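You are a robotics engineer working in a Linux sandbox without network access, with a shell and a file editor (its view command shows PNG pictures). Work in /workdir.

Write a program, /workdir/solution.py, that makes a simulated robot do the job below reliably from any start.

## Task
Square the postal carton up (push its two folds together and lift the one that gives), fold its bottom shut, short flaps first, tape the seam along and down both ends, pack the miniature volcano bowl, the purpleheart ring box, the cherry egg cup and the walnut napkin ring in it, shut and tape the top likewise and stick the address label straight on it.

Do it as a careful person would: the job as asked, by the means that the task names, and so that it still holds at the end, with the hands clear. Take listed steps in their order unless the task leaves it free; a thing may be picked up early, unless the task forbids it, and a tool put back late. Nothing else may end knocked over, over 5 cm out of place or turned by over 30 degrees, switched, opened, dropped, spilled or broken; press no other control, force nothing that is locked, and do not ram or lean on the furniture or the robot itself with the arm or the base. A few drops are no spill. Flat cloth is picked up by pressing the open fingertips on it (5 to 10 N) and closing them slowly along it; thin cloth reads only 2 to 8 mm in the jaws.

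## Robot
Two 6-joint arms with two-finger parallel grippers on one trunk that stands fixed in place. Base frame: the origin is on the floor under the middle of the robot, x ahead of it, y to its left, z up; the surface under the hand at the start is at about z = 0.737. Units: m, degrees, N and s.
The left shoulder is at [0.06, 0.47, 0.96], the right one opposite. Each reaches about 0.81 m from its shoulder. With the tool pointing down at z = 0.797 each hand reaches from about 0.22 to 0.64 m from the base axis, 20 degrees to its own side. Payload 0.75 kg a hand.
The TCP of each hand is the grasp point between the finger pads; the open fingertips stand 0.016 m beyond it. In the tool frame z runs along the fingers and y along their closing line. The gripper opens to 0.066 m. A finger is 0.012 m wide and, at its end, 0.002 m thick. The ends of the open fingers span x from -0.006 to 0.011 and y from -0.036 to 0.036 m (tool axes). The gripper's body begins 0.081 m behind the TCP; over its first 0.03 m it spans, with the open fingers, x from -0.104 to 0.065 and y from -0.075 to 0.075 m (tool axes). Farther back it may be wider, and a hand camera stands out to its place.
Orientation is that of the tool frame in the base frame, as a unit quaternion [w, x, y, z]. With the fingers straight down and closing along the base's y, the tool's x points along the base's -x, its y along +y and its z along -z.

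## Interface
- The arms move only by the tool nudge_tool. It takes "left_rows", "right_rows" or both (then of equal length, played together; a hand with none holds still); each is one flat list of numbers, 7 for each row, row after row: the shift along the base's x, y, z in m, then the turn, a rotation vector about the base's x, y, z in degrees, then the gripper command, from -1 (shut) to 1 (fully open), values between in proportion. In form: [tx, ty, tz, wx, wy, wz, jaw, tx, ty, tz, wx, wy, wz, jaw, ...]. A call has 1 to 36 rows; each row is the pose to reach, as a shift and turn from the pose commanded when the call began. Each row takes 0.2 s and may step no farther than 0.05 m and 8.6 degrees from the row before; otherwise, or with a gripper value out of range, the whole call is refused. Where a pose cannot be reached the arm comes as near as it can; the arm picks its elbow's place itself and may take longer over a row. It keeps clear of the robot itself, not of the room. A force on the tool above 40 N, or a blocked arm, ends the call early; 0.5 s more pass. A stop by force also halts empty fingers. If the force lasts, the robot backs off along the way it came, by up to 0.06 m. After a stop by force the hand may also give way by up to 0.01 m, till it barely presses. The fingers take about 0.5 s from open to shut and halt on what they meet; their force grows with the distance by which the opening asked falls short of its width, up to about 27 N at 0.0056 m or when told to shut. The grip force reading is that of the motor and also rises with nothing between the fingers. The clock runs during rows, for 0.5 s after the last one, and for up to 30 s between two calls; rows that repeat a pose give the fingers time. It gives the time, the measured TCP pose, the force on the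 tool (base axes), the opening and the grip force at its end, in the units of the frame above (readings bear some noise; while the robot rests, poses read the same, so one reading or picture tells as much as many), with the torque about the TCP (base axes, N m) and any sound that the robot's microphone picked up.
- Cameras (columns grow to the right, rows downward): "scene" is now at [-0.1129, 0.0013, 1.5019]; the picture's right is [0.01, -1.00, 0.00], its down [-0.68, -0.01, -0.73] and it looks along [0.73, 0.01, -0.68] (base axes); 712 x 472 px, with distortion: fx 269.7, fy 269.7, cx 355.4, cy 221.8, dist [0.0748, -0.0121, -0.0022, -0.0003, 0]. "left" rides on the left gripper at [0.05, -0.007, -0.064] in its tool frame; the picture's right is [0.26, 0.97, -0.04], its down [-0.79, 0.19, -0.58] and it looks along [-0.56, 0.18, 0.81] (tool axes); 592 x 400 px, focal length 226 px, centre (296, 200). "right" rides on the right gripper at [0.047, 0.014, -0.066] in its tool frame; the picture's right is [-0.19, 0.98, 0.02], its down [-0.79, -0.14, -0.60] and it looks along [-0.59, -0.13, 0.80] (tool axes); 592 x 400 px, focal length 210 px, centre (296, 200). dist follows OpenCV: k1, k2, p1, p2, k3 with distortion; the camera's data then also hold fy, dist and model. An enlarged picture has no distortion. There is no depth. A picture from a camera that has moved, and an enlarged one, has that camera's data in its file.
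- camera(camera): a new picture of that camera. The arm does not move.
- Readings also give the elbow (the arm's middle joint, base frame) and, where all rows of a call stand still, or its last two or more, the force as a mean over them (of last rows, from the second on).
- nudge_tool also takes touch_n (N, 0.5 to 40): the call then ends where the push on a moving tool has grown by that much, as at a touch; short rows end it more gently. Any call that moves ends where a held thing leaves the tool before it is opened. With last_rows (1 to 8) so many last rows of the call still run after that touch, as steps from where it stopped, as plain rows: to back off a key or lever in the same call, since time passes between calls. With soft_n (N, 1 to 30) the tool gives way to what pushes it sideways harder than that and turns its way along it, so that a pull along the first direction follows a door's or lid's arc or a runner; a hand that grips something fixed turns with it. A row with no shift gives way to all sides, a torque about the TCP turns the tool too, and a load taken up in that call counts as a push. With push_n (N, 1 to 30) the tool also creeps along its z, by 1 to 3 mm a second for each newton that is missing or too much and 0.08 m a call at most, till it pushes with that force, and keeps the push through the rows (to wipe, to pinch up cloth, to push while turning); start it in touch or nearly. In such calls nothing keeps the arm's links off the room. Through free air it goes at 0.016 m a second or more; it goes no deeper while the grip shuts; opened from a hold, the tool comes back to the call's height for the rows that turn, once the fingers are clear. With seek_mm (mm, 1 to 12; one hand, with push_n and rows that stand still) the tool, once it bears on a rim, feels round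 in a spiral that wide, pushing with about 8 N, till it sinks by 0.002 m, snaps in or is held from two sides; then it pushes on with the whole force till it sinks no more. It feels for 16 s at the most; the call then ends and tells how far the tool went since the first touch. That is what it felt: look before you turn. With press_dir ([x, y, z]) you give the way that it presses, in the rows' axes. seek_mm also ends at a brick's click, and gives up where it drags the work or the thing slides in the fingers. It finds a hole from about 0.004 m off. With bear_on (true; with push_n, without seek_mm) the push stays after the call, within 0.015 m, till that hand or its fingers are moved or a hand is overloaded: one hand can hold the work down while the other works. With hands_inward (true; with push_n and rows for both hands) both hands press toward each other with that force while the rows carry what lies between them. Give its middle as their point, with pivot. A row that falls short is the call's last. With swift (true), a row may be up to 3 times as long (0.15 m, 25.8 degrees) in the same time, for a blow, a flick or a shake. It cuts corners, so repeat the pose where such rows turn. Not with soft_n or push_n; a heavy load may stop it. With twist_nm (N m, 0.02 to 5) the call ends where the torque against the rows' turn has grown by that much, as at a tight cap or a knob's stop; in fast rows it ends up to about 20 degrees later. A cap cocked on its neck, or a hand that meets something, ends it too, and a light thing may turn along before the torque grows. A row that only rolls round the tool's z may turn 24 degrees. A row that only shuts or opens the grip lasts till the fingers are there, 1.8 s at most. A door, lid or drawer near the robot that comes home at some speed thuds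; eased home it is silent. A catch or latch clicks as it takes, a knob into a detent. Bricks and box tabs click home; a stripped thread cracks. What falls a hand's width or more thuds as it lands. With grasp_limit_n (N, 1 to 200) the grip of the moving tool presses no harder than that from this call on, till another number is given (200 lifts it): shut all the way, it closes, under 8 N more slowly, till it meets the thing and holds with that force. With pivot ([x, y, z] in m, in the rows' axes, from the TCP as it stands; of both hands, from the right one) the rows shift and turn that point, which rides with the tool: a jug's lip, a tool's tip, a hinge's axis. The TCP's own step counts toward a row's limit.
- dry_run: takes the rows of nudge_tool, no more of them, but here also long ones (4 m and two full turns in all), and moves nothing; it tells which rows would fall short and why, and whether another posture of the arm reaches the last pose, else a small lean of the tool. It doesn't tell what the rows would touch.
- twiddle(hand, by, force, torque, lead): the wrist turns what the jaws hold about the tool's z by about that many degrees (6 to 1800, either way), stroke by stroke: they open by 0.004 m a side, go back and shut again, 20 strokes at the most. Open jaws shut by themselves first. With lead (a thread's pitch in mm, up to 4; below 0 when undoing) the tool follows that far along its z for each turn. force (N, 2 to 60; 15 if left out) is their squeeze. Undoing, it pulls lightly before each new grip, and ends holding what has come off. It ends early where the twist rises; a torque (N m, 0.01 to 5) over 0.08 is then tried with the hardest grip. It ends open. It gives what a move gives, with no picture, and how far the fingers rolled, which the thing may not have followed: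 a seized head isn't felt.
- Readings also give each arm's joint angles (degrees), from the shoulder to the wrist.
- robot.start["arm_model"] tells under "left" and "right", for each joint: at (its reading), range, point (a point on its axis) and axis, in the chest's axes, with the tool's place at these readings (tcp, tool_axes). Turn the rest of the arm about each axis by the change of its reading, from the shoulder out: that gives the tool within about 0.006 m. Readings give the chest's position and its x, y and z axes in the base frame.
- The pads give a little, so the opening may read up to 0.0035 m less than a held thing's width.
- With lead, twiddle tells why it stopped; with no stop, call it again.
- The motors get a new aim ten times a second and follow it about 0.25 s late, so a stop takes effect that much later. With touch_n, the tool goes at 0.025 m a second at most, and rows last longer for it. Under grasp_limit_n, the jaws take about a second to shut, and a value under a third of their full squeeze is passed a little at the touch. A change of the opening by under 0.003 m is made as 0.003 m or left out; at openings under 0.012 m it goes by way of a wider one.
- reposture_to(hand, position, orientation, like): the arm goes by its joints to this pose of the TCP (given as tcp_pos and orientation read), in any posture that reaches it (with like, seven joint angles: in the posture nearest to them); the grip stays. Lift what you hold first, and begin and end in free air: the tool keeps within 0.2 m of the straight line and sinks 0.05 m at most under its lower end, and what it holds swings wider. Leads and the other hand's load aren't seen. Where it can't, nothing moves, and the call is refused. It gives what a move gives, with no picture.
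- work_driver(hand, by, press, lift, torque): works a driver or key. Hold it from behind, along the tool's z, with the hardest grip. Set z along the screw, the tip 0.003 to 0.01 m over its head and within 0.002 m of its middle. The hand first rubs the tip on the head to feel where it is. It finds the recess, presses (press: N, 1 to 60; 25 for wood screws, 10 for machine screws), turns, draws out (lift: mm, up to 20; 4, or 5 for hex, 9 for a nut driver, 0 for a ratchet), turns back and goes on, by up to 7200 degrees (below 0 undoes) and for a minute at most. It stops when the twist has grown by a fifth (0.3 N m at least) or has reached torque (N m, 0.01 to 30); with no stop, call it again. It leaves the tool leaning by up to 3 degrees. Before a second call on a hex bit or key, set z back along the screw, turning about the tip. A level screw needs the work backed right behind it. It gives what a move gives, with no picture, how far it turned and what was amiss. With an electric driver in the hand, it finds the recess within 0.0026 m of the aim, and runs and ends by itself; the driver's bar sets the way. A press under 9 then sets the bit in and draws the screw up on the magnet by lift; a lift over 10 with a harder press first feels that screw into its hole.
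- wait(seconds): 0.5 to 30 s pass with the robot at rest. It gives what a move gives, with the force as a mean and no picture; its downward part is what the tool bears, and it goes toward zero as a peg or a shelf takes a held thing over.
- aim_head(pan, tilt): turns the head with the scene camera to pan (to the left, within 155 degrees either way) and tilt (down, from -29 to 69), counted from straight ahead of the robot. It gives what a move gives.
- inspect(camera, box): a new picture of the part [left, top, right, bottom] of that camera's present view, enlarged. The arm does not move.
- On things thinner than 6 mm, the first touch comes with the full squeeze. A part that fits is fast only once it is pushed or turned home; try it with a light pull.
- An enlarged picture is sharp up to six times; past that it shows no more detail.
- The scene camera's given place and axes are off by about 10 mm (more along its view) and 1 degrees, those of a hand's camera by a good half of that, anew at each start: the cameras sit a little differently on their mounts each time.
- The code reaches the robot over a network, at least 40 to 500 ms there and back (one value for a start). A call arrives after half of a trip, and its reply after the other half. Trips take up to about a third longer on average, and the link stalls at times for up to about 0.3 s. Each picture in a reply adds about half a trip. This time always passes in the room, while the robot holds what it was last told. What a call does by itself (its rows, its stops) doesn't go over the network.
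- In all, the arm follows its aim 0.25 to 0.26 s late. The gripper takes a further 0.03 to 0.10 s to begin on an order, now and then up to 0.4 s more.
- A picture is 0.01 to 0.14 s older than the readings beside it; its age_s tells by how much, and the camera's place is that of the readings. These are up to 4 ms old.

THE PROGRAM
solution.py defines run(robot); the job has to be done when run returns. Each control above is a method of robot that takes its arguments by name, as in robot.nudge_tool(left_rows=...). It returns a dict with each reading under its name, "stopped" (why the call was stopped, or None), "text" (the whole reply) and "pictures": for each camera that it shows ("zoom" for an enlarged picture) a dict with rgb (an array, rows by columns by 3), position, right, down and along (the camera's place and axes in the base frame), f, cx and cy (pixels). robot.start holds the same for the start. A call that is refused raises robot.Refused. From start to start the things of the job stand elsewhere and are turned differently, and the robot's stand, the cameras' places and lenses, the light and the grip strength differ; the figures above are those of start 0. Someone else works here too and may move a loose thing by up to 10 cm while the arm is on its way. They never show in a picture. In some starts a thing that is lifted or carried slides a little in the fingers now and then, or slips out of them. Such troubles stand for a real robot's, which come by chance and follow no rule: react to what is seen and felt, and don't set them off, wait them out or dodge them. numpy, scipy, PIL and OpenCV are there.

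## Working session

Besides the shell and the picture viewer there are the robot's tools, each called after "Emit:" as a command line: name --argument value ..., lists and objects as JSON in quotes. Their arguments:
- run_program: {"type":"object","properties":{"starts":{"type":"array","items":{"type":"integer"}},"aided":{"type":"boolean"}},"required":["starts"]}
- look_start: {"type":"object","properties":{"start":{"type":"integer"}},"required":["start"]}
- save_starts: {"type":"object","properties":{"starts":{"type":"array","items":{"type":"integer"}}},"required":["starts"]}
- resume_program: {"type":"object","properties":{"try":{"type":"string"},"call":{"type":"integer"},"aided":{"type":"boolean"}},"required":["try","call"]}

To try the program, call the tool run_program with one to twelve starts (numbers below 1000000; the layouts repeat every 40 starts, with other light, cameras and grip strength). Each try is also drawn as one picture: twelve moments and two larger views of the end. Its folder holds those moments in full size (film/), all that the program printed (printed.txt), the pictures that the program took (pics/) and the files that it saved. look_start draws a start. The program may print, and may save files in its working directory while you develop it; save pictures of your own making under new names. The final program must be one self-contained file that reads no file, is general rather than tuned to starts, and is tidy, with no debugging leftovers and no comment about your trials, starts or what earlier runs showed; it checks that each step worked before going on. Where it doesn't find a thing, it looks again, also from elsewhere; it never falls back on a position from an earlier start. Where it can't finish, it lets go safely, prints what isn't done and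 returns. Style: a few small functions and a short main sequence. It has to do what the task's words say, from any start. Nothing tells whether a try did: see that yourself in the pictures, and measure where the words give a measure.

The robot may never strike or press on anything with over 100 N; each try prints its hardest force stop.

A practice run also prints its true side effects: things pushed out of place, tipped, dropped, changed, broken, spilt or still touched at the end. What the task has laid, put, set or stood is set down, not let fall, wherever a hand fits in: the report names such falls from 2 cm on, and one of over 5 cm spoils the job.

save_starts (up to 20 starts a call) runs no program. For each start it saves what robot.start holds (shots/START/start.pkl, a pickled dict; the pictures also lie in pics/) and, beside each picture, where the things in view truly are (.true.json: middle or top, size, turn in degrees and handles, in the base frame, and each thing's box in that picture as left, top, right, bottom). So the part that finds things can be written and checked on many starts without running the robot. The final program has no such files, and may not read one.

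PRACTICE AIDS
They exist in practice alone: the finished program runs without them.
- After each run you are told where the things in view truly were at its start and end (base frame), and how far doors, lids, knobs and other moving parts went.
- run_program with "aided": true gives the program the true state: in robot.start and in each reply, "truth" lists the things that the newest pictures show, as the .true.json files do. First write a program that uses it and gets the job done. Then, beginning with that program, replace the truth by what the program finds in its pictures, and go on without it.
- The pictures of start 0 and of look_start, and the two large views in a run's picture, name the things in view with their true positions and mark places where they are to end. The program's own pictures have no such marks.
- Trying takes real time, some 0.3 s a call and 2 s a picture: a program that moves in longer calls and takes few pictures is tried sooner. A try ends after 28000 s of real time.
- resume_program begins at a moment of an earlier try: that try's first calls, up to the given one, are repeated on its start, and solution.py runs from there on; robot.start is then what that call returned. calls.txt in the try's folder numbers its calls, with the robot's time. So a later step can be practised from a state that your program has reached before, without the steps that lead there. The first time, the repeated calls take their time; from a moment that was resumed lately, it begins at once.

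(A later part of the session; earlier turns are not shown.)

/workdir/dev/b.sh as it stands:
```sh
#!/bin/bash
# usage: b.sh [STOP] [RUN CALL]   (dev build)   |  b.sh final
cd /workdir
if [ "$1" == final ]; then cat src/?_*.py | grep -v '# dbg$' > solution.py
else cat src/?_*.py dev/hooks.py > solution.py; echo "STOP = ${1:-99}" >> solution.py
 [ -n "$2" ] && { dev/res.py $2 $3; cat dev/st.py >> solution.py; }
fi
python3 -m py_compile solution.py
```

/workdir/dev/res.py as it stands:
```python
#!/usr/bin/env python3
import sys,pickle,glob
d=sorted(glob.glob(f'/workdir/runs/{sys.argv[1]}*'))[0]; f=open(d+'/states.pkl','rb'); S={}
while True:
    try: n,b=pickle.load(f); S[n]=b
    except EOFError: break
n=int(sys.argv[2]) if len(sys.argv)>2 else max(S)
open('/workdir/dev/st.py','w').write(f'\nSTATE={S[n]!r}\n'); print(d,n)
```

```bash
cd /workdir; python3 - <<'E'
import cv2
i=cv2.imread('runs/087_start25/film/11_1245s.png')[45:170,175:335]
cv2.imwrite('pics/m.png',cv2.resize(i,None,fx=6,fy=6,interpolation=cv2.INTER_CUBIC))
E
```

```text
(no output)
```

View /workdir/pics/m.png

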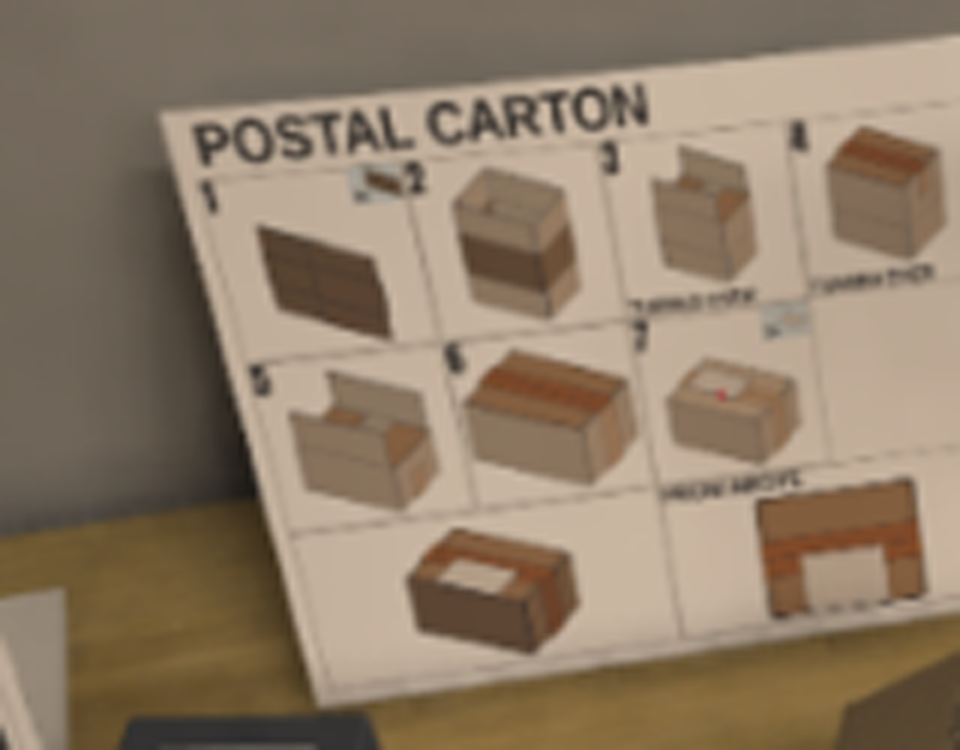

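```bash
cd /workdir; dev/b.sh; tail -2 solution.py | cut -c1-100
```

```text
        log('ABORT', traceback.format_exc()[-350:]); let_go(g)
STOP = 99
```

Emit:
run_program --starts '[68,62,95,51,93,42,44,46,47,48,50,52]' --aided true

```text
start 68: the program ran to its end; ended at 1542 s after 795 calls; force stops 0; side effects: none; picture: runs/100_start68/film.png
truly, at the start (base frame, m): postal carton middle [0.38, -0.021, 0.742], turned -87.0 degrees; miniature volcano bowl middle [0.284, 0.175, 0.75], turned 37.0 degrees; postal carton inside top [0.335, -0.023, 0.819], turned -87.0 degrees; purpleheart ring box middle [0.649, 0.099, 0.76], turned 5.0 degrees; cherry egg cup middle [0.365, 0.213, 0.762], turned 164.0 degrees; walnut napkin ring middle [0.398, 0.282, 0.755], turned -82.0 degrees; address label middle [0.563, 0.239, 0.815], turned -112.0 degrees; red hex key middle [0.523, 0.385, 0.797], turned -92.0 degrees; jaw screw middle [0.424, 0.389, 0.774], turned 178.0 degrees; jaw screw middle [0.469, 0.387, 0.774], turned 178.0 degrees; jaw screw middle [0.378, 0.39, 0.774], turned 178.0 degrees; screw rack middle [0.424, 0.389, 0.759], turned -92.0 degrees; jaw screw middle [0.332, 0.392, 0.774], turned 178.0 degrees; label feeder middle [0.587, 0.229, 0.778], turned -112.0 degrees; postal carton back bottom flap middle [0.299, -0.175, 0.751], turned to 0.0 degrees (shut 90.0, open 0.0); postal carton front bottom flap middle [0.291, -0.025, 0.742], turned to 0.0 degrees (shut 90.0, open 0.0)
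truly, at the end (base frame, m): postal carton middle [0.43, -0.034, 0.793], turned -17.0 degrees; cherry egg cup middle [0.39, -0.132, 0.765], turned -56.0 degrees; walnut napkin ring middle [0.449, -0.159, 0.763], turned 136.0 degrees; address label middle [0.419, -0.077, 0.845], turned -108.0 degrees; jaw screw middle [0.332, 0.392, 0.774], turned 178.0 degrees; jaw screw middle [0.378, 0.39, 0.774], turned 178.0 degrees; jaw screw middle [0.424, 0.389, 0.774], turned 178.0 degrees; red hex key middle [0.523, 0.385, 0.797], turned -92.0 degrees; screw rack middle [0.424, 0.389, 0.759], turned -92.0 degrees; jaw screw middle [0.469, 0.387, 0.774], turned 178.0 degrees; dovetail jaw middle [0.309, 0.592, 0.754], turned 10.0 degrees; red tape gun middle [0.482, -0.371, 0.769], turned 40.0 degrees; dovetail jaw middle [0.456, 0.666, 0.754], turned 86.0 degrees; postal carton back top flap middle [0.4, -0.145, 0.843], turned to 90.1 degrees (shut 90.0, open 0.0); dovetail jaw middle [0.388, 0.744, 0.754], turned 102.0 degrees; postal carton back wall middle [0.388, -0.181, 0.793], turned to 91.8 degrees (shut 90.0, open 0.0)
truly, parts that move: postal carton back bottom flap turns from 90 (shut) to 0 (open) degrees: 0 at the start, -9.6 to 90.5 on the way, 90 at the end; postal carton front bottom flap turns from 90 (shut) to 0 (open) degrees: 0 at the start, -1.4 to 90.4 on the way, 90 at the end; postal carton left bottom flap turns from 90 (shut) to 0 (open) degrees: 0 at the start, 0 to 155.1 on the way, 89.7 at the end; postal carton left wall turns from 90 (shut) to 0 (open) degrees: 2 at the start, 2 to 135 on the way, 88.2 at the end; postal carton left top flap turns from 90 (shut) to 0 (open) degrees: 0 at the start, -0.7 to 152.7 on the way, 90 at the end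; postal carton front top flap turns from 90 (shut) to 0 (open) degrees: 0 at the start, -31.6 to 90.3 on the way, 90.3 at the end; postal carton back top flap turns from 90 (shut) to 0 (open) degrees: 0 at the start, -47.8 to 90.3 on the way, 90.1 at the end; postal carton back wall turns from 90 (shut) to 0 (open) degrees: 178 at the start, 45 to 178 on the way, 91.8 at the end

start 62: the program ran to its end; ended at 1401 s after 763 calls; force stops 0; side effects: none; picture: runs/100_start62/film.png
truly, at the start (base frame, m): postal carton middle [0.429, -0.083, 0.741], turned -89.0 degrees; miniature volcano bowl middle [0.277, 0.134, 0.75], turned 83.0 degrees; postal carton inside top [0.384, -0.084, 0.818], turned -89.0 degrees; purpleheart ring box middle [0.455, 0.044, 0.76], turned -100.0 degrees; cherry egg cup middle [0.456, 0.194, 0.758], turned 30.0 degrees; walnut napkin ring middle [0.323, 0.064, 0.755], turned -55.0 degrees; address label middle [0.544, 0.12, 0.814], turned -89.0 degrees; postal carton front bottom flap middle [0.34, -0.085, 0.741], turned to 0.0 degrees (shut 90.0, open 0.0); postal carton back bottom flap middle [0.344, -0.235, 0.75], turned to 0.0 degrees (shut 90.0, open 0.0); postal carton left bottom flap middle [0.343, -0.055, 0.747], turned to 0.0 degrees (shut 90.0, open 0.0); postal carton back wall middle [0.433, -0.233, 0.75], turned to 178.0 degrees (shut 90.0, open 0.0); postal carton left wall middle [0.428, -0.053, 0.747], turned to 2.0 degrees (shut 90.0, open 0.0); jaw screw middle [0.372, 0.305, 0.773], turned -179.0 degrees; jaw screw middle [0.418, 0.305, 0.773], turned -179.0 degrees; postal carton left top flap middle [0.513, -0.051, 0.747], turned to 0.0 degrees (shut 90.0, open 0.0); postal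 carton front top flap middle [0.518, -0.081, 0.741], turned to 0.0 degrees (shut 90.0, open 0.0)
truly, at the end (base frame, m): postal carton middle [0.44, -0.053, 0.792], turned -21.0 degrees; miniature volcano bowl middle [0.381, -0.081, 0.757], turned 95.0 degrees; postal carton inside top [0.412, -0.124, 0.747], turned -21.0 degrees; purpleheart ring box middle [0.44, -0.101, 0.766], turned -129.0 degrees; cherry egg cup middle [0.392, -0.147, 0.763], turned 131.0 degrees; walnut napkin ring middle [0.448, -0.171, 0.763], turned 154.0 degrees; address label middle [0.425, -0.095, 0.844], turned -111.0 degrees; dovetail jaw middle [0.32, 0.463, 0.753], turned 50.0 degrees; jaw screw middle [0.372, 0.305, 0.773], turned -179.0 degrees; jaw screw middle [0.418, 0.305, 0.773], turned -179.0 degrees; dovetail jaw middle [0.303, 0.654, 0.753], turned 34.0 degrees; dovetail jaw middle [0.451, 0.591, 0.753], turned 139.0 degrees; screw rack middle [0.464, 0.306, 0.758], turned -89.0 degrees; red tape gun middle [0.441, -0.44, 0.768], turned 38.0 degrees; red hex key middle [0.564, 0.308, 0.796], turned -89.0 degrees; postal carton back top flap middle [0.4, -0.162, 0.842], turned to 90.2 degrees (shut 90.0, open 0.0)
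truly, parts that move: postal carton front bottom flap turns from 90 (shut) to 0 (open) degrees: 0 at the start, -1.4 to 90.5 on the way, 90 at the end; postal carton back bottom flap turns from 90 (shut) to 0 (open) degrees: 0 at the start, -12.2 to 90.5 on the way, 90 at the end; postal carton left bottom flap turns from 90 (shut) to 0 (open) degrees: 0 at the start, 0 to 153.7 on the way, 89.7 at the end; postal carton back wall turns from 90 (shut) to 0 (open) degrees: 178 at the start, 45 to 178 on the way, 91.2 at the end; postal carton left wall turns from 90 (shut) to 0 (open) degrees: 2 at the start, 2 to 135 on the way, 88.8 at the end; postal carton left top flap turns from 90 (shut) to 0 (open) degrees: 0 at the start, 0 to 149.7 on the way, 90 at the end; postal carton front top flap turns from 90 (shut) to 0 (open) degrees: 0 at the start, -40.1 to 90.3 on the way, 90.3 at the end; postal carton back top flap turns from 90 (shut) to 0 (open) degrees: 0 at the start, -44.7 to 90.3 on the way, 90.2 at the end

start 95: the program ran to its end; ended at 1684 s after 758 calls; force stops 0; side effects: none; picture: runs/100_start95/film.png
truly, at the start (base frame, m): postal carton middle [0.386, -0.164, 0.743], turned 5.0 degrees; miniature volcano bowl middle [0.399, 0.034, 0.752], turned 169.0 degrees; postal carton inside top [0.39, -0.208, 0.82], turned 5.0 degrees; purpleheart ring box middle [0.372, 0.153, 0.762], turned 170.0 degrees; cherry egg cup middle [0.311, 0.005, 0.762], turned 22.0 degrees; walnut napkin ring middle [0.308, 0.147, 0.757], turned 29.0 degrees; address label middle [0.5, 0.074, 0.817], turned -90.0 degrees; red tape gun middle [0.456, -0.38, 0.77], turned -22.0 degrees; postal carton back bottom flap middle [0.543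, -0.24, 0.752], turned to 0.0 degrees (shut 90.0, open 0.0); red hex key middle [0.516, 0.214, 0.798], turned -117.0 degrees; postal carton front bottom flap middle [0.393, -0.252, 0.743], turned to 0.0 degrees (shut 90.0, open 0.0); postal carton left bottom flap middle [0.363, -0.251, 0.75], turned to 0.0 degrees (shut 90.0, open 0.0); jaw screw middle [0.385, 0.279, 0.775], turned 153.0 degrees; jaw screw middle [0.344, 0.3, 0.775], turned 153.0 degrees; screw rack middle [0.426, 0.258, 0.76], turned -117.0 degrees; postal carton back wall middle [0.536, -0.152, 0.752], turned to 178.0 degrees (shut 90.0, open 0.0)
truly, at the end (base frame, m): postal carton middle [0.431, -0.05, 0.794], turned -17.0 degrees; miniature volcano bowl middle [0.372, -0.078, 0.759], turned 110.0 degrees; postal carton inside top [0.408, -0.123, 0.749], turned -17.0 degrees; purpleheart ring box middle [0.435, -0.093, 0.767], turned 147.0 degrees; cherry egg cup middle [0.391, -0.144, 0.765], turned 94.0 degrees; walnut napkin ring middle [0.449, -0.174, 0.764], turned -111.0 degrees; address label middle [0.419, -0.095, 0.846], turned -108.0 degrees; jaw screw middle [0.344, 0.3, 0.775], turned 153.0 degrees; dovetail jaw middle [0.385, 0.523, 0.755], turned -42.0 degrees; jaw screw middle [0.385, 0.279, 0.775], turned 153.0 degrees; screw rack middle [0.426, 0.258, 0.76], turned -117.0 degrees; dovetail jaw middle [0.383, 0.654, 0.755], turned 84.0 degrees; red tape gun middle [0.454, -0.381, 0.77], turned -23.0 degrees; red hex key middle [0.516, 0.214, 0.798], turned -117.0 degrees; dovetail jaw middle [0.533, 0.602, 0.755], turned 72.0 degrees; postal carton back top flap middle [0.4, -0.161, 0.844], turned to 90.2 degrees (shut 90.0, open 0.0)
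truly, parts that move: postal carton back bottom flap turns from 90 (shut) to 0 (open) degrees: 0 at the start, -9.5 to 90.5 on the way, 90 at the end; postal carton front bottom flap turns from 90 (shut) to 0 (open) degrees: 0 at the start, -1.4 to 90.5 on the way, 90 at the end; postal carton left bottom flap turns from 90 (shut) to 0 (open) degrees: 0 at the start, 0 to 156.2 on the way, 89.7 at the end; postal carton back wall turns from 90 (shut) to 0 (open) degrees: 178 at the start, 45 to 178 on the way, 91.5 at the end; postal carton left top flap turns from 90 (shut) to 0 (open) degrees: 0 at the start, 0 to 152.4 on the way, 90.4 at the end; postal carton front top flap turns from 90 (shut) to 0 (open) degrees: 0 at the start, -36.1 to 90.3 on the way, 90.3 at the end; postal carton back top flap turns from 90 (shut) to 0 (open) degrees: 0 at the start, -43.3 to 90.4 on the way, 90.2 at the end; postal carton left wall turns from 90 (shut) to 0 (open) degrees: 2 at the start, 2 to 103.7 on the way, 88.5 at the end

start 51: the program ran to its end; ended at 1386 s after 765 calls; force stops 0; side effects: none; picture: runs/100_start51/film.png
truly, at the start (base frame, m): miniature volcano bowl middle [0.407, 0.194, 0.75], turned -32.0 degrees; postal carton inside top [0.457, -0.085, 0.818], turned -111.0 degrees; purpleheart ring box middle [0.321, -0.002, 0.759], turned 169.0 degrees; cherry egg cup middle [0.407, 0.093, 0.759], turned -57.0 degrees; walnut napkin ring middle [0.47, 0.09, 0.755], turned -8.0 degrees; address label middle [0.586, 0.148, 0.815], turned -89.0 degrees; jaw screw middle [0.384, 0.27, 0.774], turned -166.0 degrees; jaw screw middle [0.429, 0.281, 0.774], turned -166.0 degrees; jaw screw middle [0.473, 0.292, 0.774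], turned -166.0 degrees; screw rack middle [0.473, 0.292, 0.758], turned -76.0 degrees; jaw screw middle [0.518, 0.303, 0.774], turned -166.0 degrees; red hex key middle [0.571, 0.315, 0.797], turned -76.0 degrees; label feeder middle [0.612, 0.149, 0.777], turned -89.0 degrees; postal carton left bottom flap middle [0.43, -0.043, 0.748], turned to 0.0 degrees (shut 90.0, open 0.0); postal carton back bottom flap middle [0.363, -0.21, 0.751], turned to 0.0 degrees (shut 90.0, open 0.0); postal carton front bottom flap middle [0.416, -0.07, 0.742], turned to 0.0 degrees (shut 90.0, open 0.0)
truly, at the end (base frame, m): postal carton middle [0.423, -0.036, 0.792], turned -17.0 degrees; miniature volcano bowl middle [0.366, -0.067, 0.757], turned -80.0 degrees; postal carton inside top [0.4, -0.11, 0.748], turned -17.0 degrees; purpleheart ring box middle [0.427, -0.079, 0.765], turned 134.0 degrees; cherry egg cup middle [0.382, -0.133, 0.765], turned 96.0 degrees; walnut napkin ring middle [0.439, -0.165, 0.762], turned -145.0 degrees; address label middle [0.41, -0.08, 0.845], turned -107.0 degrees; dovetail jaw middle [0.336, 0.55, 0.753], turned -9.0 degrees; jaw screw middle [0.384, 0.27, 0.774], turned -166.0 degrees; jaw screw middle [0.429, 0.281, 0.774], turned -166.0 degrees; dovetail jaw middle [0.328, 0.625, 0.753], turned 121.0 degrees; jaw screw middle [0.473, 0.292, 0.774], turned -166.0 degrees; dovetail jaw middle [0.403, 0.631, 0.753], turned 147.0 degrees; red hex key middle [0.571, 0.315, 0.797], turned -76.0 degrees; screw rack middle [0.473, 0.292, 0.758], turned -76.0 degrees; jaw screw middle [0.518, 0.303, 0.774], turned -166.0 degrees
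truly, parts that move: postal carton left bottom flap turns from 90 (shut) to 0 (open) degrees: 0 at the start, 0 to 156.1 on the way, 89.7 at the end; postal carton back bottom flap turns from 90 (shut) to 0 (open) degrees: 0 at the start, -11.2 to 90.4 on the way, 90 at the end; postal carton front bottom flap turns from 90 (shut) to 0 (open) degrees: 0 at the start, -1.3 to 90.4 on the way, 90 at the end; postal carton left wall turns from 90 (shut) to 0 (open) degrees: 2 at the start, 2 to 135 on the way, 88.4 at the end; postal carton left top flap turns from 90 (shut) to 0 (open) degrees: 0 at the start, 0 to 153.2 on the way, 90.7 at the end; postal carton front top flap turns from 90 (shut) to 0 (open) degrees: 0 at the start, -33.3 to 90.3 on the way, 90.1 at the end; postal carton back wall turns from 90 (shut) to 0 (open) degrees: 178 at the start, 45 to 178 on the way, 91.6 at the end; postal carton back top flap turns from 90 (shut) to 0 (open) degrees: 0 at the start, -45.9 to 90.4 on the way, 90.2 at the end

start 93: the program ran to its end; ended at 656 s after 387 calls; force stops 1, the hardest at 40 N; side effects: none; picture: runs/100_start93/film.png
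truly, at the start (base frame, m): postal carton middle [0.37, -0.13, 0.74], turned -94.0 degrees; miniature volcano bowl middle [0.264, 0.101, 0.748], turned -169.0 degrees; postal carton inside top [0.325, -0.127, 0.816], turned -94.0 degrees; purpleheart ring box middle [0.643, -0.097, 0.757], turned 65.0 degrees; cherry egg cup middle [0.391, 0.122, 0.759], turned 98.0 degrees; walnut napkin ring middle [0.344, 0.066, 0.754], turned 83.0 degrees; address label middle [0.522, 0.084, 0.813], turned -81.0 degrees; jaw screw middle [0.366, 0.217, 0.772], turned -169.0 degrees; jaw screw middle [0.411, 0.225, 0.772], turned -169.0 degrees; jaw screw middle [0.457, 0.234, 0.772], turned -169.0 degrees; label feeder middle [0.548, 0.088, 0.775], turned -81.0 degrees; screw rack middle [0.457, 0.234, 0.756], turned -79.0 degrees; postal carton left wall middle [0.372, -0.099, 0.746], turned to 2.0 degrees (shut 90.0, open 0.0); postal carton left bottom flap middle [0.287, -0.094, 0.746], turned to 0.0 degrees (shut 90.0, open 0.0); red hex key middle [0.555, 0.252, 0.795], turned -79.0 degrees; jaw screw middle [0.502, 0.242, 0.772], turned -169.0 degrees
truly, at the end (base frame, m): postal carton middle [0.369, -0.007, 0.797], turned -77.0 degrees; miniature volcano bowl middle [0.279, 0.186, 0.748], turned -112.0 degrees; postal carton inside top [0.335, -0.058, 0.861], turned -77.0 degrees; purpleheart ring box middle [0.46, 0.17, 0.757], turned 104.0 degrees; cherry egg cup middle [0.391, 0.122, 0.759], turned 98.0 degrees; walnut napkin ring middle [0.3, 0.081, 0.754], turned 83.0 degrees; address label middle [0.526, 0.084, 0.813], turned -81.0 degrees; dovetail jaw middle [0.274, 0.473, 0.751], turned 9.0 degrees; dovetail jaw middle [0.302, 0.601, 0.751], turned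 52.0 degrees; dovetail jaw middle [0.457, 0.549, 0.751], turned 81.0 degrees; jaw screw middle [0.366, 0.217, 0.772], turned -169.0 degrees; jaw screw middle [0.411, 0.225, 0.772], turned -169.0 degrees; jaw screw middle [0.457, 0.234, 0.772], turned -169.0 degrees; red hex key middle [0.555, 0.252, 0.795], turned -79.0 degrees; red tape gun middle [0.498, -0.473, 0.767], turned -37.0 degrees; jaw screw middle [0.502, 0.242, 0.772], turned -169.0 degrees
truly, parts that move: postal carton left wall turns from 90 (shut) to 0 (open) degrees: 2 at the start, 2 to 84.3 on the way, 35 at the end; postal carton left bottom flap turns from 90 (shut) to 0 (open) degrees: 0 at the start, 0 to 0 on the way, 0 at the end; postal carton left top flap turns from 90 (shut) to 0 (open) degrees: 0 at the start, 0 to 0.2 on the way, 0.2 at the end; postal carton front top flap turns from 90 (shut) to 0 (open) degrees: 0 at the start, 0 to 0.7 on the way, 0.7 at the end; postal carton front bottom flap turns from 90 (shut) to 0 (open) degrees: 0 at the start, 0 to 0.3 on the way, 0.3 at the end; postal carton back top flap turns from 90 (shut) to 0 (open) degrees: 0 at the start, 0 to 0.1 on the way, 0.1 at the end; postal carton back wall turns from 90 (shut) to 0 (open) degrees: 178 at the start, 95.7 to 178 on the way, 145 at the end; postal carton back bottom flap turns from 90 (shut) to 0 (open) degrees: 0 at the start, 0 to 0.1 on the way, 0.1 at the end

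start 42: the program ran to its end; ended at 1472 s after 743 calls; force stops 0; side effects: none; picture: runs/100_start42/film.png
truly, at the start (base frame, m): postal carton middle [0.393, -0.05, 0.733], turned -85.0 degrees; miniature volcano bowl middle [0.38, 0.093, 0.743], turned 91.0 degrees; postal carton inside top [0.348, -0.053, 0.81], turned -85.0 degrees; purpleheart ring box middle [0.287, 0.197, 0.753], turned 43.0 degrees; cherry egg cup middle [0.319, 0.107, 0.752], turned 112.0 degrees; walnut napkin ring middle [0.352, 0.182, 0.747], turned -61.0 degrees; address label middle [0.532, 0.149, 0.807], turned -113.0 degrees; red hex key middle [0.521, 0.351, 0.789], turned -79.0 degrees; jaw screw middle [0.378, 0.324, 0.766], turned -169.0 degrees; jaw screw middle [0.333, 0.316, 0.766], turned -169.0 degrees; jaw screw middle [0.423, 0.333, 0.766], turned -169.0 degrees; jaw screw middle [0.468, 0.341, 0.766], turned -169.0 degrees; postal carton back bottom flap middle [0.316, -0.206, 0.742], turned to 0.0 degrees (shut 90.0, open 0.0); screw rack middle [0.423, 0.333, 0.75], turned -79.0 degrees; postal carton front bottom flap middle [0.304, -0.057, 0.733], turned to 0.0 degrees (shut 90.0, open 0.0); postal carton back wall middle [0.405, -0.199, 0.742], turned to 178.0 degrees (shut 90.0, open 0.0)
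truly, at the end (base frame, m): postal carton middle [0.421, -0.032, 0.784], turned -14.0 degrees; miniature volcano bowl middle [0.362, -0.065, 0.75], turned 114.0 degrees; postal carton inside top [0.403, -0.107, 0.739], turned -14.0 degrees; purpleheart ring box middle [0.429, -0.077, 0.759], turned 14.0 degrees; cherry egg cup middle [0.386, -0.13, 0.758], turned -121.0 degrees; walnut napkin ring middle [0.44, -0.153, 0.754], turned 151.0 degrees; address label middle [0.414, -0.079, 0.836], turned -103.0 degrees; jaw screw middle [0.333, 0.316, 0.766], turned -169.0 degrees; jaw screw middle [0.378, 0.324, 0.766], turned -169.0 degrees; dovetail jaw middle [0.233, 0.522, 0.745], turned -37.0 degrees; jaw screw middle [0.423, 0.333, 0.766], turned -169.0 degrees; dovetail jaw middle [0.3, 0.586, 0.745], turned 103.0 degrees; red hex key middle [0.521, 0.351, 0.789], turned -79.0 degrees; screw rack middle [0.423, 0.333, 0.75], turned -79.0 degrees; jaw screw middle [0.468, 0.341, 0.766], turned -169.0 degrees; dovetail jaw middle [0.229, 0.679, 0.745], turned 109.0 degrees
truly, parts that move: postal carton back bottom flap turns from 90 (shut) to 0 (open) degrees: 0 at the start, -11.8 to 90.4 on the way, 90 at the end; postal carton front bottom flap turns from 90 (shut) to 0 (open) degrees: 0 at the start, -1.3 to 90.5 on the way, 90 at the end; postal carton back wall turns from 90 (shut) to 0 (open) degrees: 178 at the start, 45 to 178 on the way, 91.4 at the end; postal carton left bottom flap turns from 90 (shut) to 0 (open) degrees: 0 at the start, 0 to 156.2 on the way, 89.7 at the end; postal carton left wall turns from 90 (shut) to 0 (open) degrees: 2 at the start, 2 to 135 on the way, 88.6 at the end; postal carton left top flap turns from 90 (shut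) to 0 (open) degrees: 0 at the start, 0 to 149.5 on the way, 90 at the end; postal carton front top flap turns from 90 (shut) to 0 (open) degrees: 0 at the start, -38.8 to 90.3 on the way, 90.3 at the end; postal carton back top flap turns from 90 (shut) to 0 (open) degrees: 0 at the start, -44.1 to 90.3 on the way, 90.1 at the end

start 44: the program ran to its end; ended at 1232 s after 675 calls; force stops 0; side effects: none; picture: runs/100_start44/film.png
truly, at the start (base frame, m): postal carton middle [0.36, -0.157, 0.742], turned -87.0 degrees; miniature volcano bowl middle [0.427, 0.125, 0.752], turned -98.0 degrees; postal carton inside top [0.316, -0.159, 0.819], turned -87.0 degrees; purpleheart ring box middle [0.455, 0.047, 0.762], turned -19.0 degrees; cherry egg cup middle [0.503, 0.148, 0.759], turned 61.0 degrees; walnut napkin ring middle [0.312, -0.008, 0.757], turned 141.0 degrees; address label middle [0.61, 0.07, 0.816], turned -100.0 degrees; postal carton back top flap middle [0.457, -0.302, 0.752], turned to 0.0 degrees (shut 90.0, open 0.0); postal carton back wall middle [0.368, -0.307, 0.752], turned to 178.0 degrees (shut 90.0, open 0.0); jaw screw middle [0.39, 0.246, 0.775], turned -177.0 degrees; postal carton front top flap middle [0.449, -0.152, 0.742], turned to 0.0 degrees (shut 90.0, open 0.0); postal carton left top flap middle [0.443, -0.122, 0.749], turned to 0.0 degrees (shut 90.0, open 0.0); postal carton back bottom flap middle [0.28, -0.312, 0.752], turned to 0.0 degrees (shut 90.0, open 0.0); postal carton left wall middle [0.358, -0.127, 0.749], turned to 2.0 degrees (shut 90.0, open 0.0); screw rack middle [0.482, 0.251, 0.759], turned -87.0 degrees; postal carton front bottom flap middle [0.271, -0.162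, 0.742], turned to 0.0 degrees (shut 90.0, open 0.0)
truly, at the end (base frame, m): postal carton middle [0.431, -0.02, 0.793], turned -17.0 degrees; miniature volcano bowl middle [0.373, -0.05, 0.759], turned -79.0 degrees; postal carton inside top [0.409, -0.094, 0.749], turned -17.0 degrees; purpleheart ring box middle [0.436, -0.063, 0.767], turned -50.0 degrees; cherry egg cup middle [0.39, -0.114, 0.765], turned -152.0 degrees; walnut napkin ring middle [0.445, -0.138, 0.764], turned -12.0 degrees; address label middle [0.421, -0.063, 0.846], turned -106.0 degrees; dovetail jaw middle [0.339, 0.509, 0.754], turned 47.0 degrees; dovetail jaw middle [0.423, 0.479, 0.754], turned -16.0 degrees; jaw screw middle [0.39, 0.246, 0.775], turned -177.0 degrees; dovetail jaw middle [0.48, 0.595, 0.754], turned 109.0 degrees; red tape gun middle [0.497, -0.469, 0.77], turned 4.0 degrees; screw rack middle [0.482, 0.251, 0.759], turned -87.0 degrees; red hex key middle [0.581, 0.257, 0.798], turned -87.0 degrees; postal carton back top flap middle [0.4, -0.131, 0.844], turned to 90.2 degrees (shut 90.0, open 0.0); dovetail jaw middle [0.599, 0.58, 0.754], turned 38.0 degrees
truly, parts that move: postal carton back top flap turns from 90 (shut) to 0 (open) degrees: 0 at the start, -45 to 90.3 on the way, 90.2 at the end; postal carton back wall turns from 90 (shut) to 0 (open) degrees: 178 at the start, 45 to 178 on the way, 90.9 at the end; postal carton front top flap turns from 90 (shut) to 0 (open) degrees: 0 at the start, -36 to 90.3 on the way, 90.3 at the end; postal carton left top flap turns from 90 (shut) to 0 (open) degrees: 0 at the start, 0 to 148.4 on the way, 90 at the end; postal carton back bottom flap turns from 90 (shut) to 0 (open) degrees: 0 at the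 start, -11.8 to 90.4 on the way, 90 at the end; postal carton left wall turns from 90 (shut) to 0 (open) degrees: 2 at the start, 2 to 135 on the way, 89.1 at the end; postal carton front bottom flap turns from 90 (shut) to 0 (open) degrees: 0 at the start, -1.4 to 90.4 on the way, 90 at the end; postal carton left bottom flap turns from 90 (shut) to 0 (open) degrees: 0 at the start, 0 to 153.9 on the way, 89.7 at the end

start 46: the program ran to its end; ended at 1462 s after 769 calls; force stops 0; side effects: none; picture: runs/100_start46/film.png
truly, at the start (base frame, m): miniature volcano bowl middle [0.376, 0.147, 0.752], turned 165.0 degrees; postal carton inside top [0.434, -0.122, 0.821], turned -95.0 degrees; purpleheart ring box middle [0.394, 0.03, 0.762], turned 65.0 degrees; cherry egg cup middle [0.481, 0.003, 0.761], turned -99.0 degrees; walnut napkin ring middle [0.478, 0.109, 0.759], turned -178.0 degrees; address label middle [0.615, 0.064, 0.817], turned -95.0 degrees; postal carton back bottom flap middle [0.378, -0.268, 0.753], turned to 0.0 degrees (shut 90.0, open 0.0); postal carton front bottom flap middle [0.39, -0.118, 0.744], turned to 0.0 degrees (shut 90.0, open 0.0); postal carton left bottom flap middle [0.397, -0.088, 0.75], turned to 0.0 degrees (shut 90.0, open 0.0); postal carton back wall middle [0.467, -0.275, 0.753], turned to 178.0 degrees (shut 90.0, open 0.0); postal carton left wall middle [0.481, -0.095, 0.75], turned to 2.0 degrees (shut 90.0, open 0.0); jaw screw middle [0.467, 0.268, 0.776], turned -174.0 degrees; jaw screw middle [0.512, 0.273, 0.776], turned -174.0 degrees; postal carton back top flap middle [0.555, -0.282, 0.753], turned to 0.0 degrees (shut 90.0, open 0.0); postal carton left top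 flap middle [0.566, -0.102, 0.75], turned to 0.0 degrees (shut 90.0, open 0.0); postal carton front top flap middle [0.567, -0.133, 0.744], turned to 0.0 degrees (shut 90.0, open 0.0)
truly, at the end (base frame, m): postal carton middle [0.432, -0.052, 0.795], turned -22.0 degrees; miniature volcano bowl middle [0.374, -0.075, 0.759], turned -73.0 degrees; postal carton inside top [0.404, -0.124, 0.75], turned -22.0 degrees; purpleheart ring box middle [0.431, -0.098, 0.768], turned 46.0 degrees; cherry egg cup middle [0.384, -0.147, 0.766], turned 55.0 degrees; walnut napkin ring middle [0.439, -0.174, 0.766], turned 47.0 degrees; address label middle [0.417, -0.097, 0.847], turned -111.0 degrees; dovetail jaw middle [0.401, 0.435, 0.756], turned -32.0 degrees; dovetail jaw middle [0.44, 0.519, 0.756], turned 114.0 degrees; red tape gun middle [0.474, -0.481, 0.771], turned 38.0 degrees; postal carton back top flap middle [0.392, -0.161, 0.845], turned to 90.2 degrees (shut 90.0, open 0.0); postal carton back wall middle [0.378, -0.196, 0.795], turned to 91.1 degrees (shut 90.0, open 0.0); screw rack middle [0.558, 0.277, 0.761], turned -84.0 degrees; postal carton right top flap middle [0.469, -0.15, 0.841], turned to 90.0 degrees (shut 90.0, open 0.0); dovetail jaw middle [0.572, 0.606, 0.756], turned 63.0 degrees; red hex key middle [0.658, 0.287, 0.799], turned -84.0 degrees
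truly, parts that move: postal carton back bottom flap turns from 90 (shut) to 0 (open) degrees: 0 at the start, -9 to 90.5 on the way, 90 at the end; postal carton front bottom flap turns from 90 (shut) to 0 (open) degrees: 0 at the start, -1.4 to 90.4 on the way, 90 at the end; postal carton left bottom flap turns from 90 (shut) to 0 (open) degrees: 0 at the start, 0 to 151.6 on the way, 89.7 at the end; postal carton back wall turns from 90 (shut) to 0 (open) degrees: 178 at the start, 45 to 178 on the way, 91.1 at the end; postal carton left wall turns from 90 (shut) to 0 (open) degrees: 2 at the start, 2 to 135 on the way, 88.9 at the end; postal carton back top flap turns from 90 (shut) to 0 (open) degrees: 0 at the start, -43.9 to 90.3 on the way, 90.2 at the end; postal carton left top flap turns from 90 (shut) to 0 (open) degrees: 0 at the start, 0 to 150.3 on the way, 90 at the end; postal carton front top flap turns from 90 (shut) to 0 (open) degrees: 0 at the start, -35.9 to 90.3 on the way, 90.3 at the end

start 47: the program ran to its end; ended at 1443 s after 691 calls; force stops 0; side effects: none; picture: runs/100_start47/film.png
truly, at the start (base frame, m): postal carton middle [0.473, -0.124, 0.737], turned -75.0 degrees; miniature volcano bowl middle [0.461, 0.034, 0.746], turned -83.0 degrees; postal carton inside top [0.43, -0.135, 0.814], turned -75.0 degrees; purpleheart ring box middle [0.295, 0.096, 0.756], turned -143.0 degrees; cherry egg cup middle [0.355, 0.146, 0.755], turned -115.0 degrees; walnut napkin ring middle [0.392, 0.043, 0.751], turned 124.0 degrees; address label middle [0.576, 0.11, 0.81], turned -76.0 degrees; jaw screw middle [0.359, 0.238, 0.769], turned -163.0 degrees; jaw screw middle [0.403, 0.252, 0.769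], turned -163.0 degrees; jaw screw middle [0.446, 0.266, 0.769], turned -163.0 degrees; screw rack middle [0.446, 0.266, 0.754], turned -73.0 degrees; jaw screw middle [0.49, 0.279, 0.769], turned -163.0 degrees; red hex key middle [0.542, 0.296, 0.792], turned -73.0 degrees; postal carton left bottom flap middle [0.383, -0.116, 0.743], turned to 0.0 degrees (shut 90.0, open 0.0); postal carton front bottom flap middle [0.387, -0.146, 0.737], turned to 0.0 degrees (shut 90.0, open 0.0); postal carton left wall middle [0.466, -0.094, 0.743], turned to 2.0 degrees (shut 90.0, open 0.0)
truly, at the end (base frame, m): postal carton middle [0.422, -0.021, 0.787], turned -14.0 degrees; miniature volcano bowl middle [0.366, -0.056, 0.753], turned -55.0 degrees; postal carton inside top [0.403, -0.096, 0.743], turned -14.0 degrees; purpleheart ring box middle [0.43, -0.066, 0.762], turned -127.0 degrees; cherry egg cup middle [0.388, -0.119, 0.758], turned 17.0 degrees; walnut napkin ring middle [0.445, -0.148, 0.758], turned -20.0 degrees; address label middle [0.411, -0.068, 0.84], turned -103.0 degrees; dovetail jaw middle [0.33, 0.486, 0.749], turned 9.0 degrees; dovetail jaw middle [0.393, 0.541, 0.749], turned 160.0 degrees; dovetail jaw middle [0.298, 0.597, 0.749], turned 62.0 degrees; jaw screw middle [0.359, 0.238, 0.769], turned -163.0 degrees; jaw screw middle [0.403, 0.252, 0.769], turned -163.0 degrees; red hex key middle [0.542, 0.296, 0.792], turned -73.0 degrees; screw rack middle [0.446, 0.266, 0.754], turned -73.0 degrees; dovetail jaw middle [0.461, 0.627, 0.749], turned 57.0 degrees; red tape gun middle [0.554, -0.474, 0.764], turned 56.0 degrees
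truly, parts that move: postal carton left bottom flap turns from 90 (shut) to 0 (open) degrees: 0 at the start, 0 to 151.5 on the way, 89.7 at the end; postal carton front bottom flap turns from 90 (shut) to 0 (open) degrees: 0 at the start, -1.4 to 90.5 on the way, 90 at the end; postal carton left wall turns from 90 (shut) to 0 (open) degrees: 2 at the start, 2 to 135 on the way, 88.5 at the end; postal carton left top flap turns from 90 (shut) to 0 (open) degrees: 0 at the start, 0 to 151.3 on the way, 90 at the end; postal carton front top flap turns from 90 (shut) to 0 (open) degrees: 0 at the start, -38.3 to 90.3 on the way, 90.3 at the end; postal carton back wall turns from 90 (shut) to 0 (open) degrees: 178 at the start, 45 to 178 on the way, 91.5 at the end; postal carton back bottom flap turns from 90 (shut) to 0 (open) degrees: 0 at the start, -9.2 to 90.5 on the way, 90 at the end; postal carton back top flap turns from 90 (shut) to 0 (open) degrees: 0 at the start, -45.4 to 90.3 on the way, 90.1 at the end

start 48: the program ran to its end; ended at 1330 s after 726 calls; force stops 0; side effects: none; picture: runs/100_start48/film.png
truly, at the start (base frame, m): postal carton middle [0.426, -0.071, 0.74], turned -60.0 degrees; miniature volcano bowl middle [0.369, 0.163, 0.749], turned -44.0 degrees; postal carton inside top [0.388, -0.093, 0.817], turned -60.0 degrees; purpleheart ring box middle [0.399, 0.245, 0.758], turned -89.0 degrees; cherry egg cup middle [0.306, 0.091, 0.758], turned -13.0 degrees; walnut napkin ring middle [0.281, 0.194, 0.754], turned 80.0 degrees; address label middle [0.526, 0.18, 0.814], turned -66.0 degrees; red hex key middle [0.493, 0.303, 0.796], turned -98.0 degrees; jaw screw middle [0.44, 0.311, 0.773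], turned 172.0 degrees; jaw screw middle [0.394, 0.318, 0.773], turned 172.0 degrees; jaw screw middle [0.349, 0.325, 0.773], turned 172.0 degrees; screw rack middle [0.394, 0.318, 0.757], turned -98.0 degrees; label feeder middle [0.55, 0.191, 0.776], turned -66.0 degrees; postal carton left bottom flap middle [0.338, -0.088, 0.747], turned to 0.0 degrees (shut 90.0, open 0.0); postal carton front bottom flap middle [0.35, -0.116, 0.74], turned to 0.0 degrees (shut 90.0, open 0.0); postal carton left wall middle [0.411, -0.045, 0.747], turned to 2.0 degrees (shut 90.0, open 0.0)
truly, at the end (base frame, m): postal carton middle [0.429, -0.019, 0.791], turned -16.0 degrees; miniature volcano bowl middle [0.376, -0.054, 0.756], turned -67.0 degrees; postal carton inside top [0.408, -0.093, 0.746], turned -16.0 degrees; purpleheart ring box middle [0.436, -0.063, 0.764], turned -125.0 degrees; address label middle [0.42, -0.065, 0.844], turned -106.0 degrees; jaw screw middle [0.303, 0.331, 0.773], turned 172.0 degrees; jaw screw middle [0.349, 0.325, 0.773], turned 172.0 degrees; jaw screw middle [0.394, 0.318, 0.773], turned 172.0 degrees; red hex key middle [0.493, 0.303, 0.796], turned -98.0 degrees; dovetail jaw middle [0.323, 0.579, 0.752], turned -24.0 degrees; screw rack middle [0.394, 0.318, 0.757], turned -98.0 degrees; jaw screw middle [0.44, 0.311, 0.773], turned 172.0 degrees; dovetail jaw middle [0.316, 0.653, 0.752], turned 70.0 degrees; dovetail jaw middle [0.406, 0.705, 0.752], turned 102.0 degrees; red tape gun middle [0.551, -0.398, 0.768], turned 0.0 degrees; postal carton back top flap middle [0.401, -0.131, 0.842], turned to 90.2 degrees (shut 90.0, open 0.0)
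truly, parts that move: postal carton left bottom flap turns from 90 (shut) to 0 (open) degrees: 0 at the start, 0 to 152.6 on the way, 89.7 at the end; postal carton front bottom flap turns from 90 (shut) to 0 (open) degrees: 0 at the start, -1.4 to 90.4 on the way, 90 at the end; postal carton left wall turns from 90 (shut) to 0 (open) degrees: 2 at the start, 2 to 135 on the way, 88.7 at the end; postal carton left top flap turns from 90 (shut) to 0 (open) degrees: 0 at the start, 0 to 151.4 on the way, 89.9 at the end; postal carton front top flap turns from 90 (shut) to 0 (open) degrees: 0 at the start, -30.1 to 90.3 on the way, 90.2 at the end; postal carton back wall turns from 90 (shut) to 0 (open) degrees: 178 at the start, 45 to 178 on the way, 91.3 at the end; postal carton back top flap turns from 90 (shut) to 0 (open) degrees: 0 at the start, -44.8 to 90.3 on the way, 90.2 at the end; postal carton back bottom flap turns from 90 (shut) to 0 (open) degrees: 0 at the start, -11.5 to 90.4 on the way, 90 at the end

start 50: the program ran to its end; ended at 1601 s after 721 calls; force stops 0; side effects: none; picture: runs/100_start50/film.png
truly, at the start (base frame, m): postal carton middle [0.42, -0.167, 0.749], turned -79.0 degrees; miniature volcano bowl middle [0.344, 0.145, 0.757], turned -107.0 degrees; postal carton inside top [0.376, -0.176, 0.825], turned -79.0 degrees; purpleheart ring box middle [0.396, 0.031, 0.768], turned -119.0 degrees; cherry egg cup middle [0.475, 0.034, 0.768], turned 121.0 degrees; walnut napkin ring middle [0.454, 0.161, 0.763], turned 3.0 degrees; address label middle [0.601, 0.083, 0.822], turned -102.0 degrees; postal carton left bottom flap middle [0.331, -0.154, 0.755], turned to 0.0 degrees (shut 90.0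, open 0.0); postal carton front bottom flap middle [0.333, -0.184, 0.749], turned to 0.0 degrees (shut 90.0, open 0.0); jaw screw middle [0.432, 0.285, 0.781], turned 159.0 degrees; postal carton back bottom flap middle [0.361, -0.331, 0.758], turned to 0.0 degrees (shut 90.0, open 0.0); postal carton left wall middle [0.414, -0.138, 0.755], turned to 2.0 degrees (shut 90.0, open 0.0); postal carton back wall middle [0.449, -0.314, 0.758], turned to 178.0 degrees (shut 90.0, open 0.0); red hex key middle [0.611, 0.215, 0.804], turned -111.0 degrees; screw rack middle [0.518, 0.252, 0.765], turned -111.0 degrees; postal carton left top flap middle [0.498, -0.122, 0.755], turned to 0.0 degrees (shut 90.0, open 0.0)
truly, at the end (base frame, m): postal carton middle [0.42, -0.038, 0.799], turned -17.0 degrees; miniature volcano bowl middle [0.366, -0.067, 0.764], turned -54.0 degrees; postal carton inside top [0.397, -0.111, 0.755], turned -17.0 degrees; purpleheart ring box middle [0.424, -0.085, 0.773], turned -132.0 degrees; cherry egg cup middle [0.382, -0.131, 0.772], turned -82.0 degrees; walnut napkin ring middle [0.44, -0.161, 0.77], turned -125.0 degrees; address label middle [0.408, -0.082, 0.852], turned -107.0 degrees; dovetail jaw middle [0.397, 0.446, 0.76], turned -4.0 degrees; dovetail jaw middle [0.429, 0.55, 0.76], turned 42.0 degrees; jaw screw middle [0.432, 0.285, 0.781], turned 159.0 degrees; dovetail jaw middle [0.502, 0.558, 0.76], turned 148.0 degrees; red tape gun middle [0.522, -0.499, 0.776], turned 9.0 degrees; screw rack middle [0.518, 0.252, 0.765], turned -111.0 degrees; postal carton back top flap middle [0.389, -0.15, 0.85], turned to 90.2 degrees (shut 90.0, open 0.0); postal carton back wall middle [0.378, -0.186, 0.799], turned to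 91.4 degrees (shut 90.0, open 0.0); postal carton right top flap middle [0.464, -0.133, 0.846], turned to 90.2 degrees (shut 90.0, open 0.0)
truly, parts that move: postal carton left bottom flap turns from 90 (shut) to 0 (open) degrees: 0 at the start, 0 to 153.2 on the way, 89.7 at the end; postal carton front bottom flap turns from 90 (shut) to 0 (open) degrees: 0 at the start, -1.4 to 90.5 on the way, 90 at the end; postal carton back bottom flap turns from 90 (shut) to 0 (open) degrees: 0 at the start, -9.8 to 90.5 on the way, 90 at the end; postal carton left wall turns from 90 (shut) to 0 (open) degrees: 2 at the start, 2 to 135 on the way, 88.6 at the end; postal carton back wall turns from 90 (shut) to 0 (open) degrees: 178 at the start, 45 to 178 on the way, 91.4 at the end; postal carton left top flap turns from 90 (shut) to 0 (open) degrees: 0 at the start, 0 to 155.2 on the way, 91.5 at the end; postal carton back top flap turns from 90 (shut) to 0 (open) degrees: 0 at the start, -48.6 to 90.4 on the way, 90.2 at the end; postal carton front top flap turns from 90 (shut) to 0 (open) degrees: 0 at the start, -28 to 90.4 on the way, 90.3 at the end

start 52: the program ran to its end; ended at 1429 s after 714 calls; force stops 0; side effects: none; picture: runs/100_start52/film.png
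truly, at the start (base frame, m): postal carton middle [0.374, -0.116, 0.747], turned -87.0 degrees; miniature volcano bowl middle [0.457, 0.039, 0.755], turned -64.0 degrees; postal carton inside top [0.33, -0.118, 0.824], turned -87.0 degrees; purpleheart ring box middle [0.35, 0.042, 0.767], turned -95.0 degrees; cherry egg cup middle [0.45, 0.133, 0.766], turned 178.0 degrees; walnut napkin ring middle [0.377, 0.142, 0.761], turned 151.0 degrees; address label middle [0.548, 0.124, 0.82], turned -87.0 degrees; postal carton back wall middle [0.382, -0.265, 0.756], turned to 178.0 degrees (shut 90.0, open 0.0); postal carton back bottom flap middle [0.293, -0.27, 0.756], turned to 0.0 degrees (shut 90.0, open 0.0); postal carton back top flap middle [0.471, -0.261, 0.756], turned to 0.0 degrees (shut 90.0, open 0.0); postal carton left wall middle [0.373, -0.086, 0.753], turned to 2.0 degrees (shut 90.0, open 0.0); postal carton front bottom flap middle [0.285, -0.12, 0.747], turned to 0.0 degrees (shut 90.0, open 0.0); postal carton left bottom flap middle [0.288, -0.09, 0.753], turned to 0.0 degrees (shut 90.0, open 0.0); postal carton front top flap middle [0.463, -0.111, 0.747], turned to 0.0 degrees (shut 90.0, open 0.0); postal carton left top flap middle [0.457, -0.081, 0.753], turned to 0.0 degrees (shut 90.0, open 0.0); jaw screw middle [0.362, 0.277, 0.779], turned 177.0 degrees
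truly, at the end (base frame, m): postal carton middle [0.434, -0.052, 0.797], turned -19.0 degrees; miniature volcano bowl middle [0.375, -0.074, 0.762], turned -83.0 degrees; postal carton inside top [0.409, -0.124, 0.753], turned -19.0 degrees; purpleheart ring box middle [0.441, -0.09, 0.773], turned -119.0 degrees; cherry egg cup middle [0.392, -0.15, 0.771], turned -19.0 degrees; walnut napkin ring middle [0.447, -0.179, 0.768], turned 14.0 degrees; address label middle [0.423, -0.097, 0.85], turned -109.0 degrees; dovetail jaw middle [0.351, 0.495, 0.759], turned 51.0 degrees; dovetail jaw middle [0.365, 0.572, 0.759], turned 75.0 degrees; jaw screw middle [0.362, 0.277, 0.779], turned 177.0 degrees; dovetail jaw middle [0.496, 0.53, 0.759], turned 75.0 degrees; screw rack middle [0.454, 0.272, 0.764], turned -93.0 degrees; red tape gun middle [0.497, -0.477, 0.774], turned 37.0 degrees; red hex key middle [0.554, 0.267, 0.802], turned -93.0 degrees; postal carton back top flap middle [0.4, -0.162, 0.848], turned to 90.2 degrees (shut 90.0, open 0.0); postal carton back wall middle [0.387, -0.198, 0.798], turned to 91.6 degrees (shut 90.0, open 0.0)
truly, parts that move: postal carton back wall turns from 90 (shut) to 0 (open) degrees: 178 at the start, 45 to 178 on the way, 91.6 at the end; postal carton back bottom flap turns from 90 (shut) to 0 (open) degrees: 0 at the start, -7.5 to 90.4 on the way, 90 at the end; postal carton back top flap turns from 90 (shut) to 0 (open) degrees: 0 at the start, -43.5 to 90.3 on the way, 90.2 at the end; postal carton left wall turns from 90 (shut) to 0 (open) degrees: 2 at the start, 2 to 135 on the way, 88.4 at the end; postal carton front bottom flap turns from 90 (shut) to 0 (open) degrees: 0 at the start, -1.4 to 90.4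 on the way, 90 at the end; postal carton left bottom flap turns from 90 (shut) to 0 (open) degrees: 0 at the start, 0 to 152.7 on the way, 89.7 at the end; postal carton front top flap turns from 90 (shut) to 0 (open) degrees: 0 at the start, -35.1 to 90.3 on the way, 90.3 at the end; postal carton left top flap turns from 90 (shut) to 0 (open) degrees: 0 at the start, 0 to 152.5 on the way, 90.3 at the end
```

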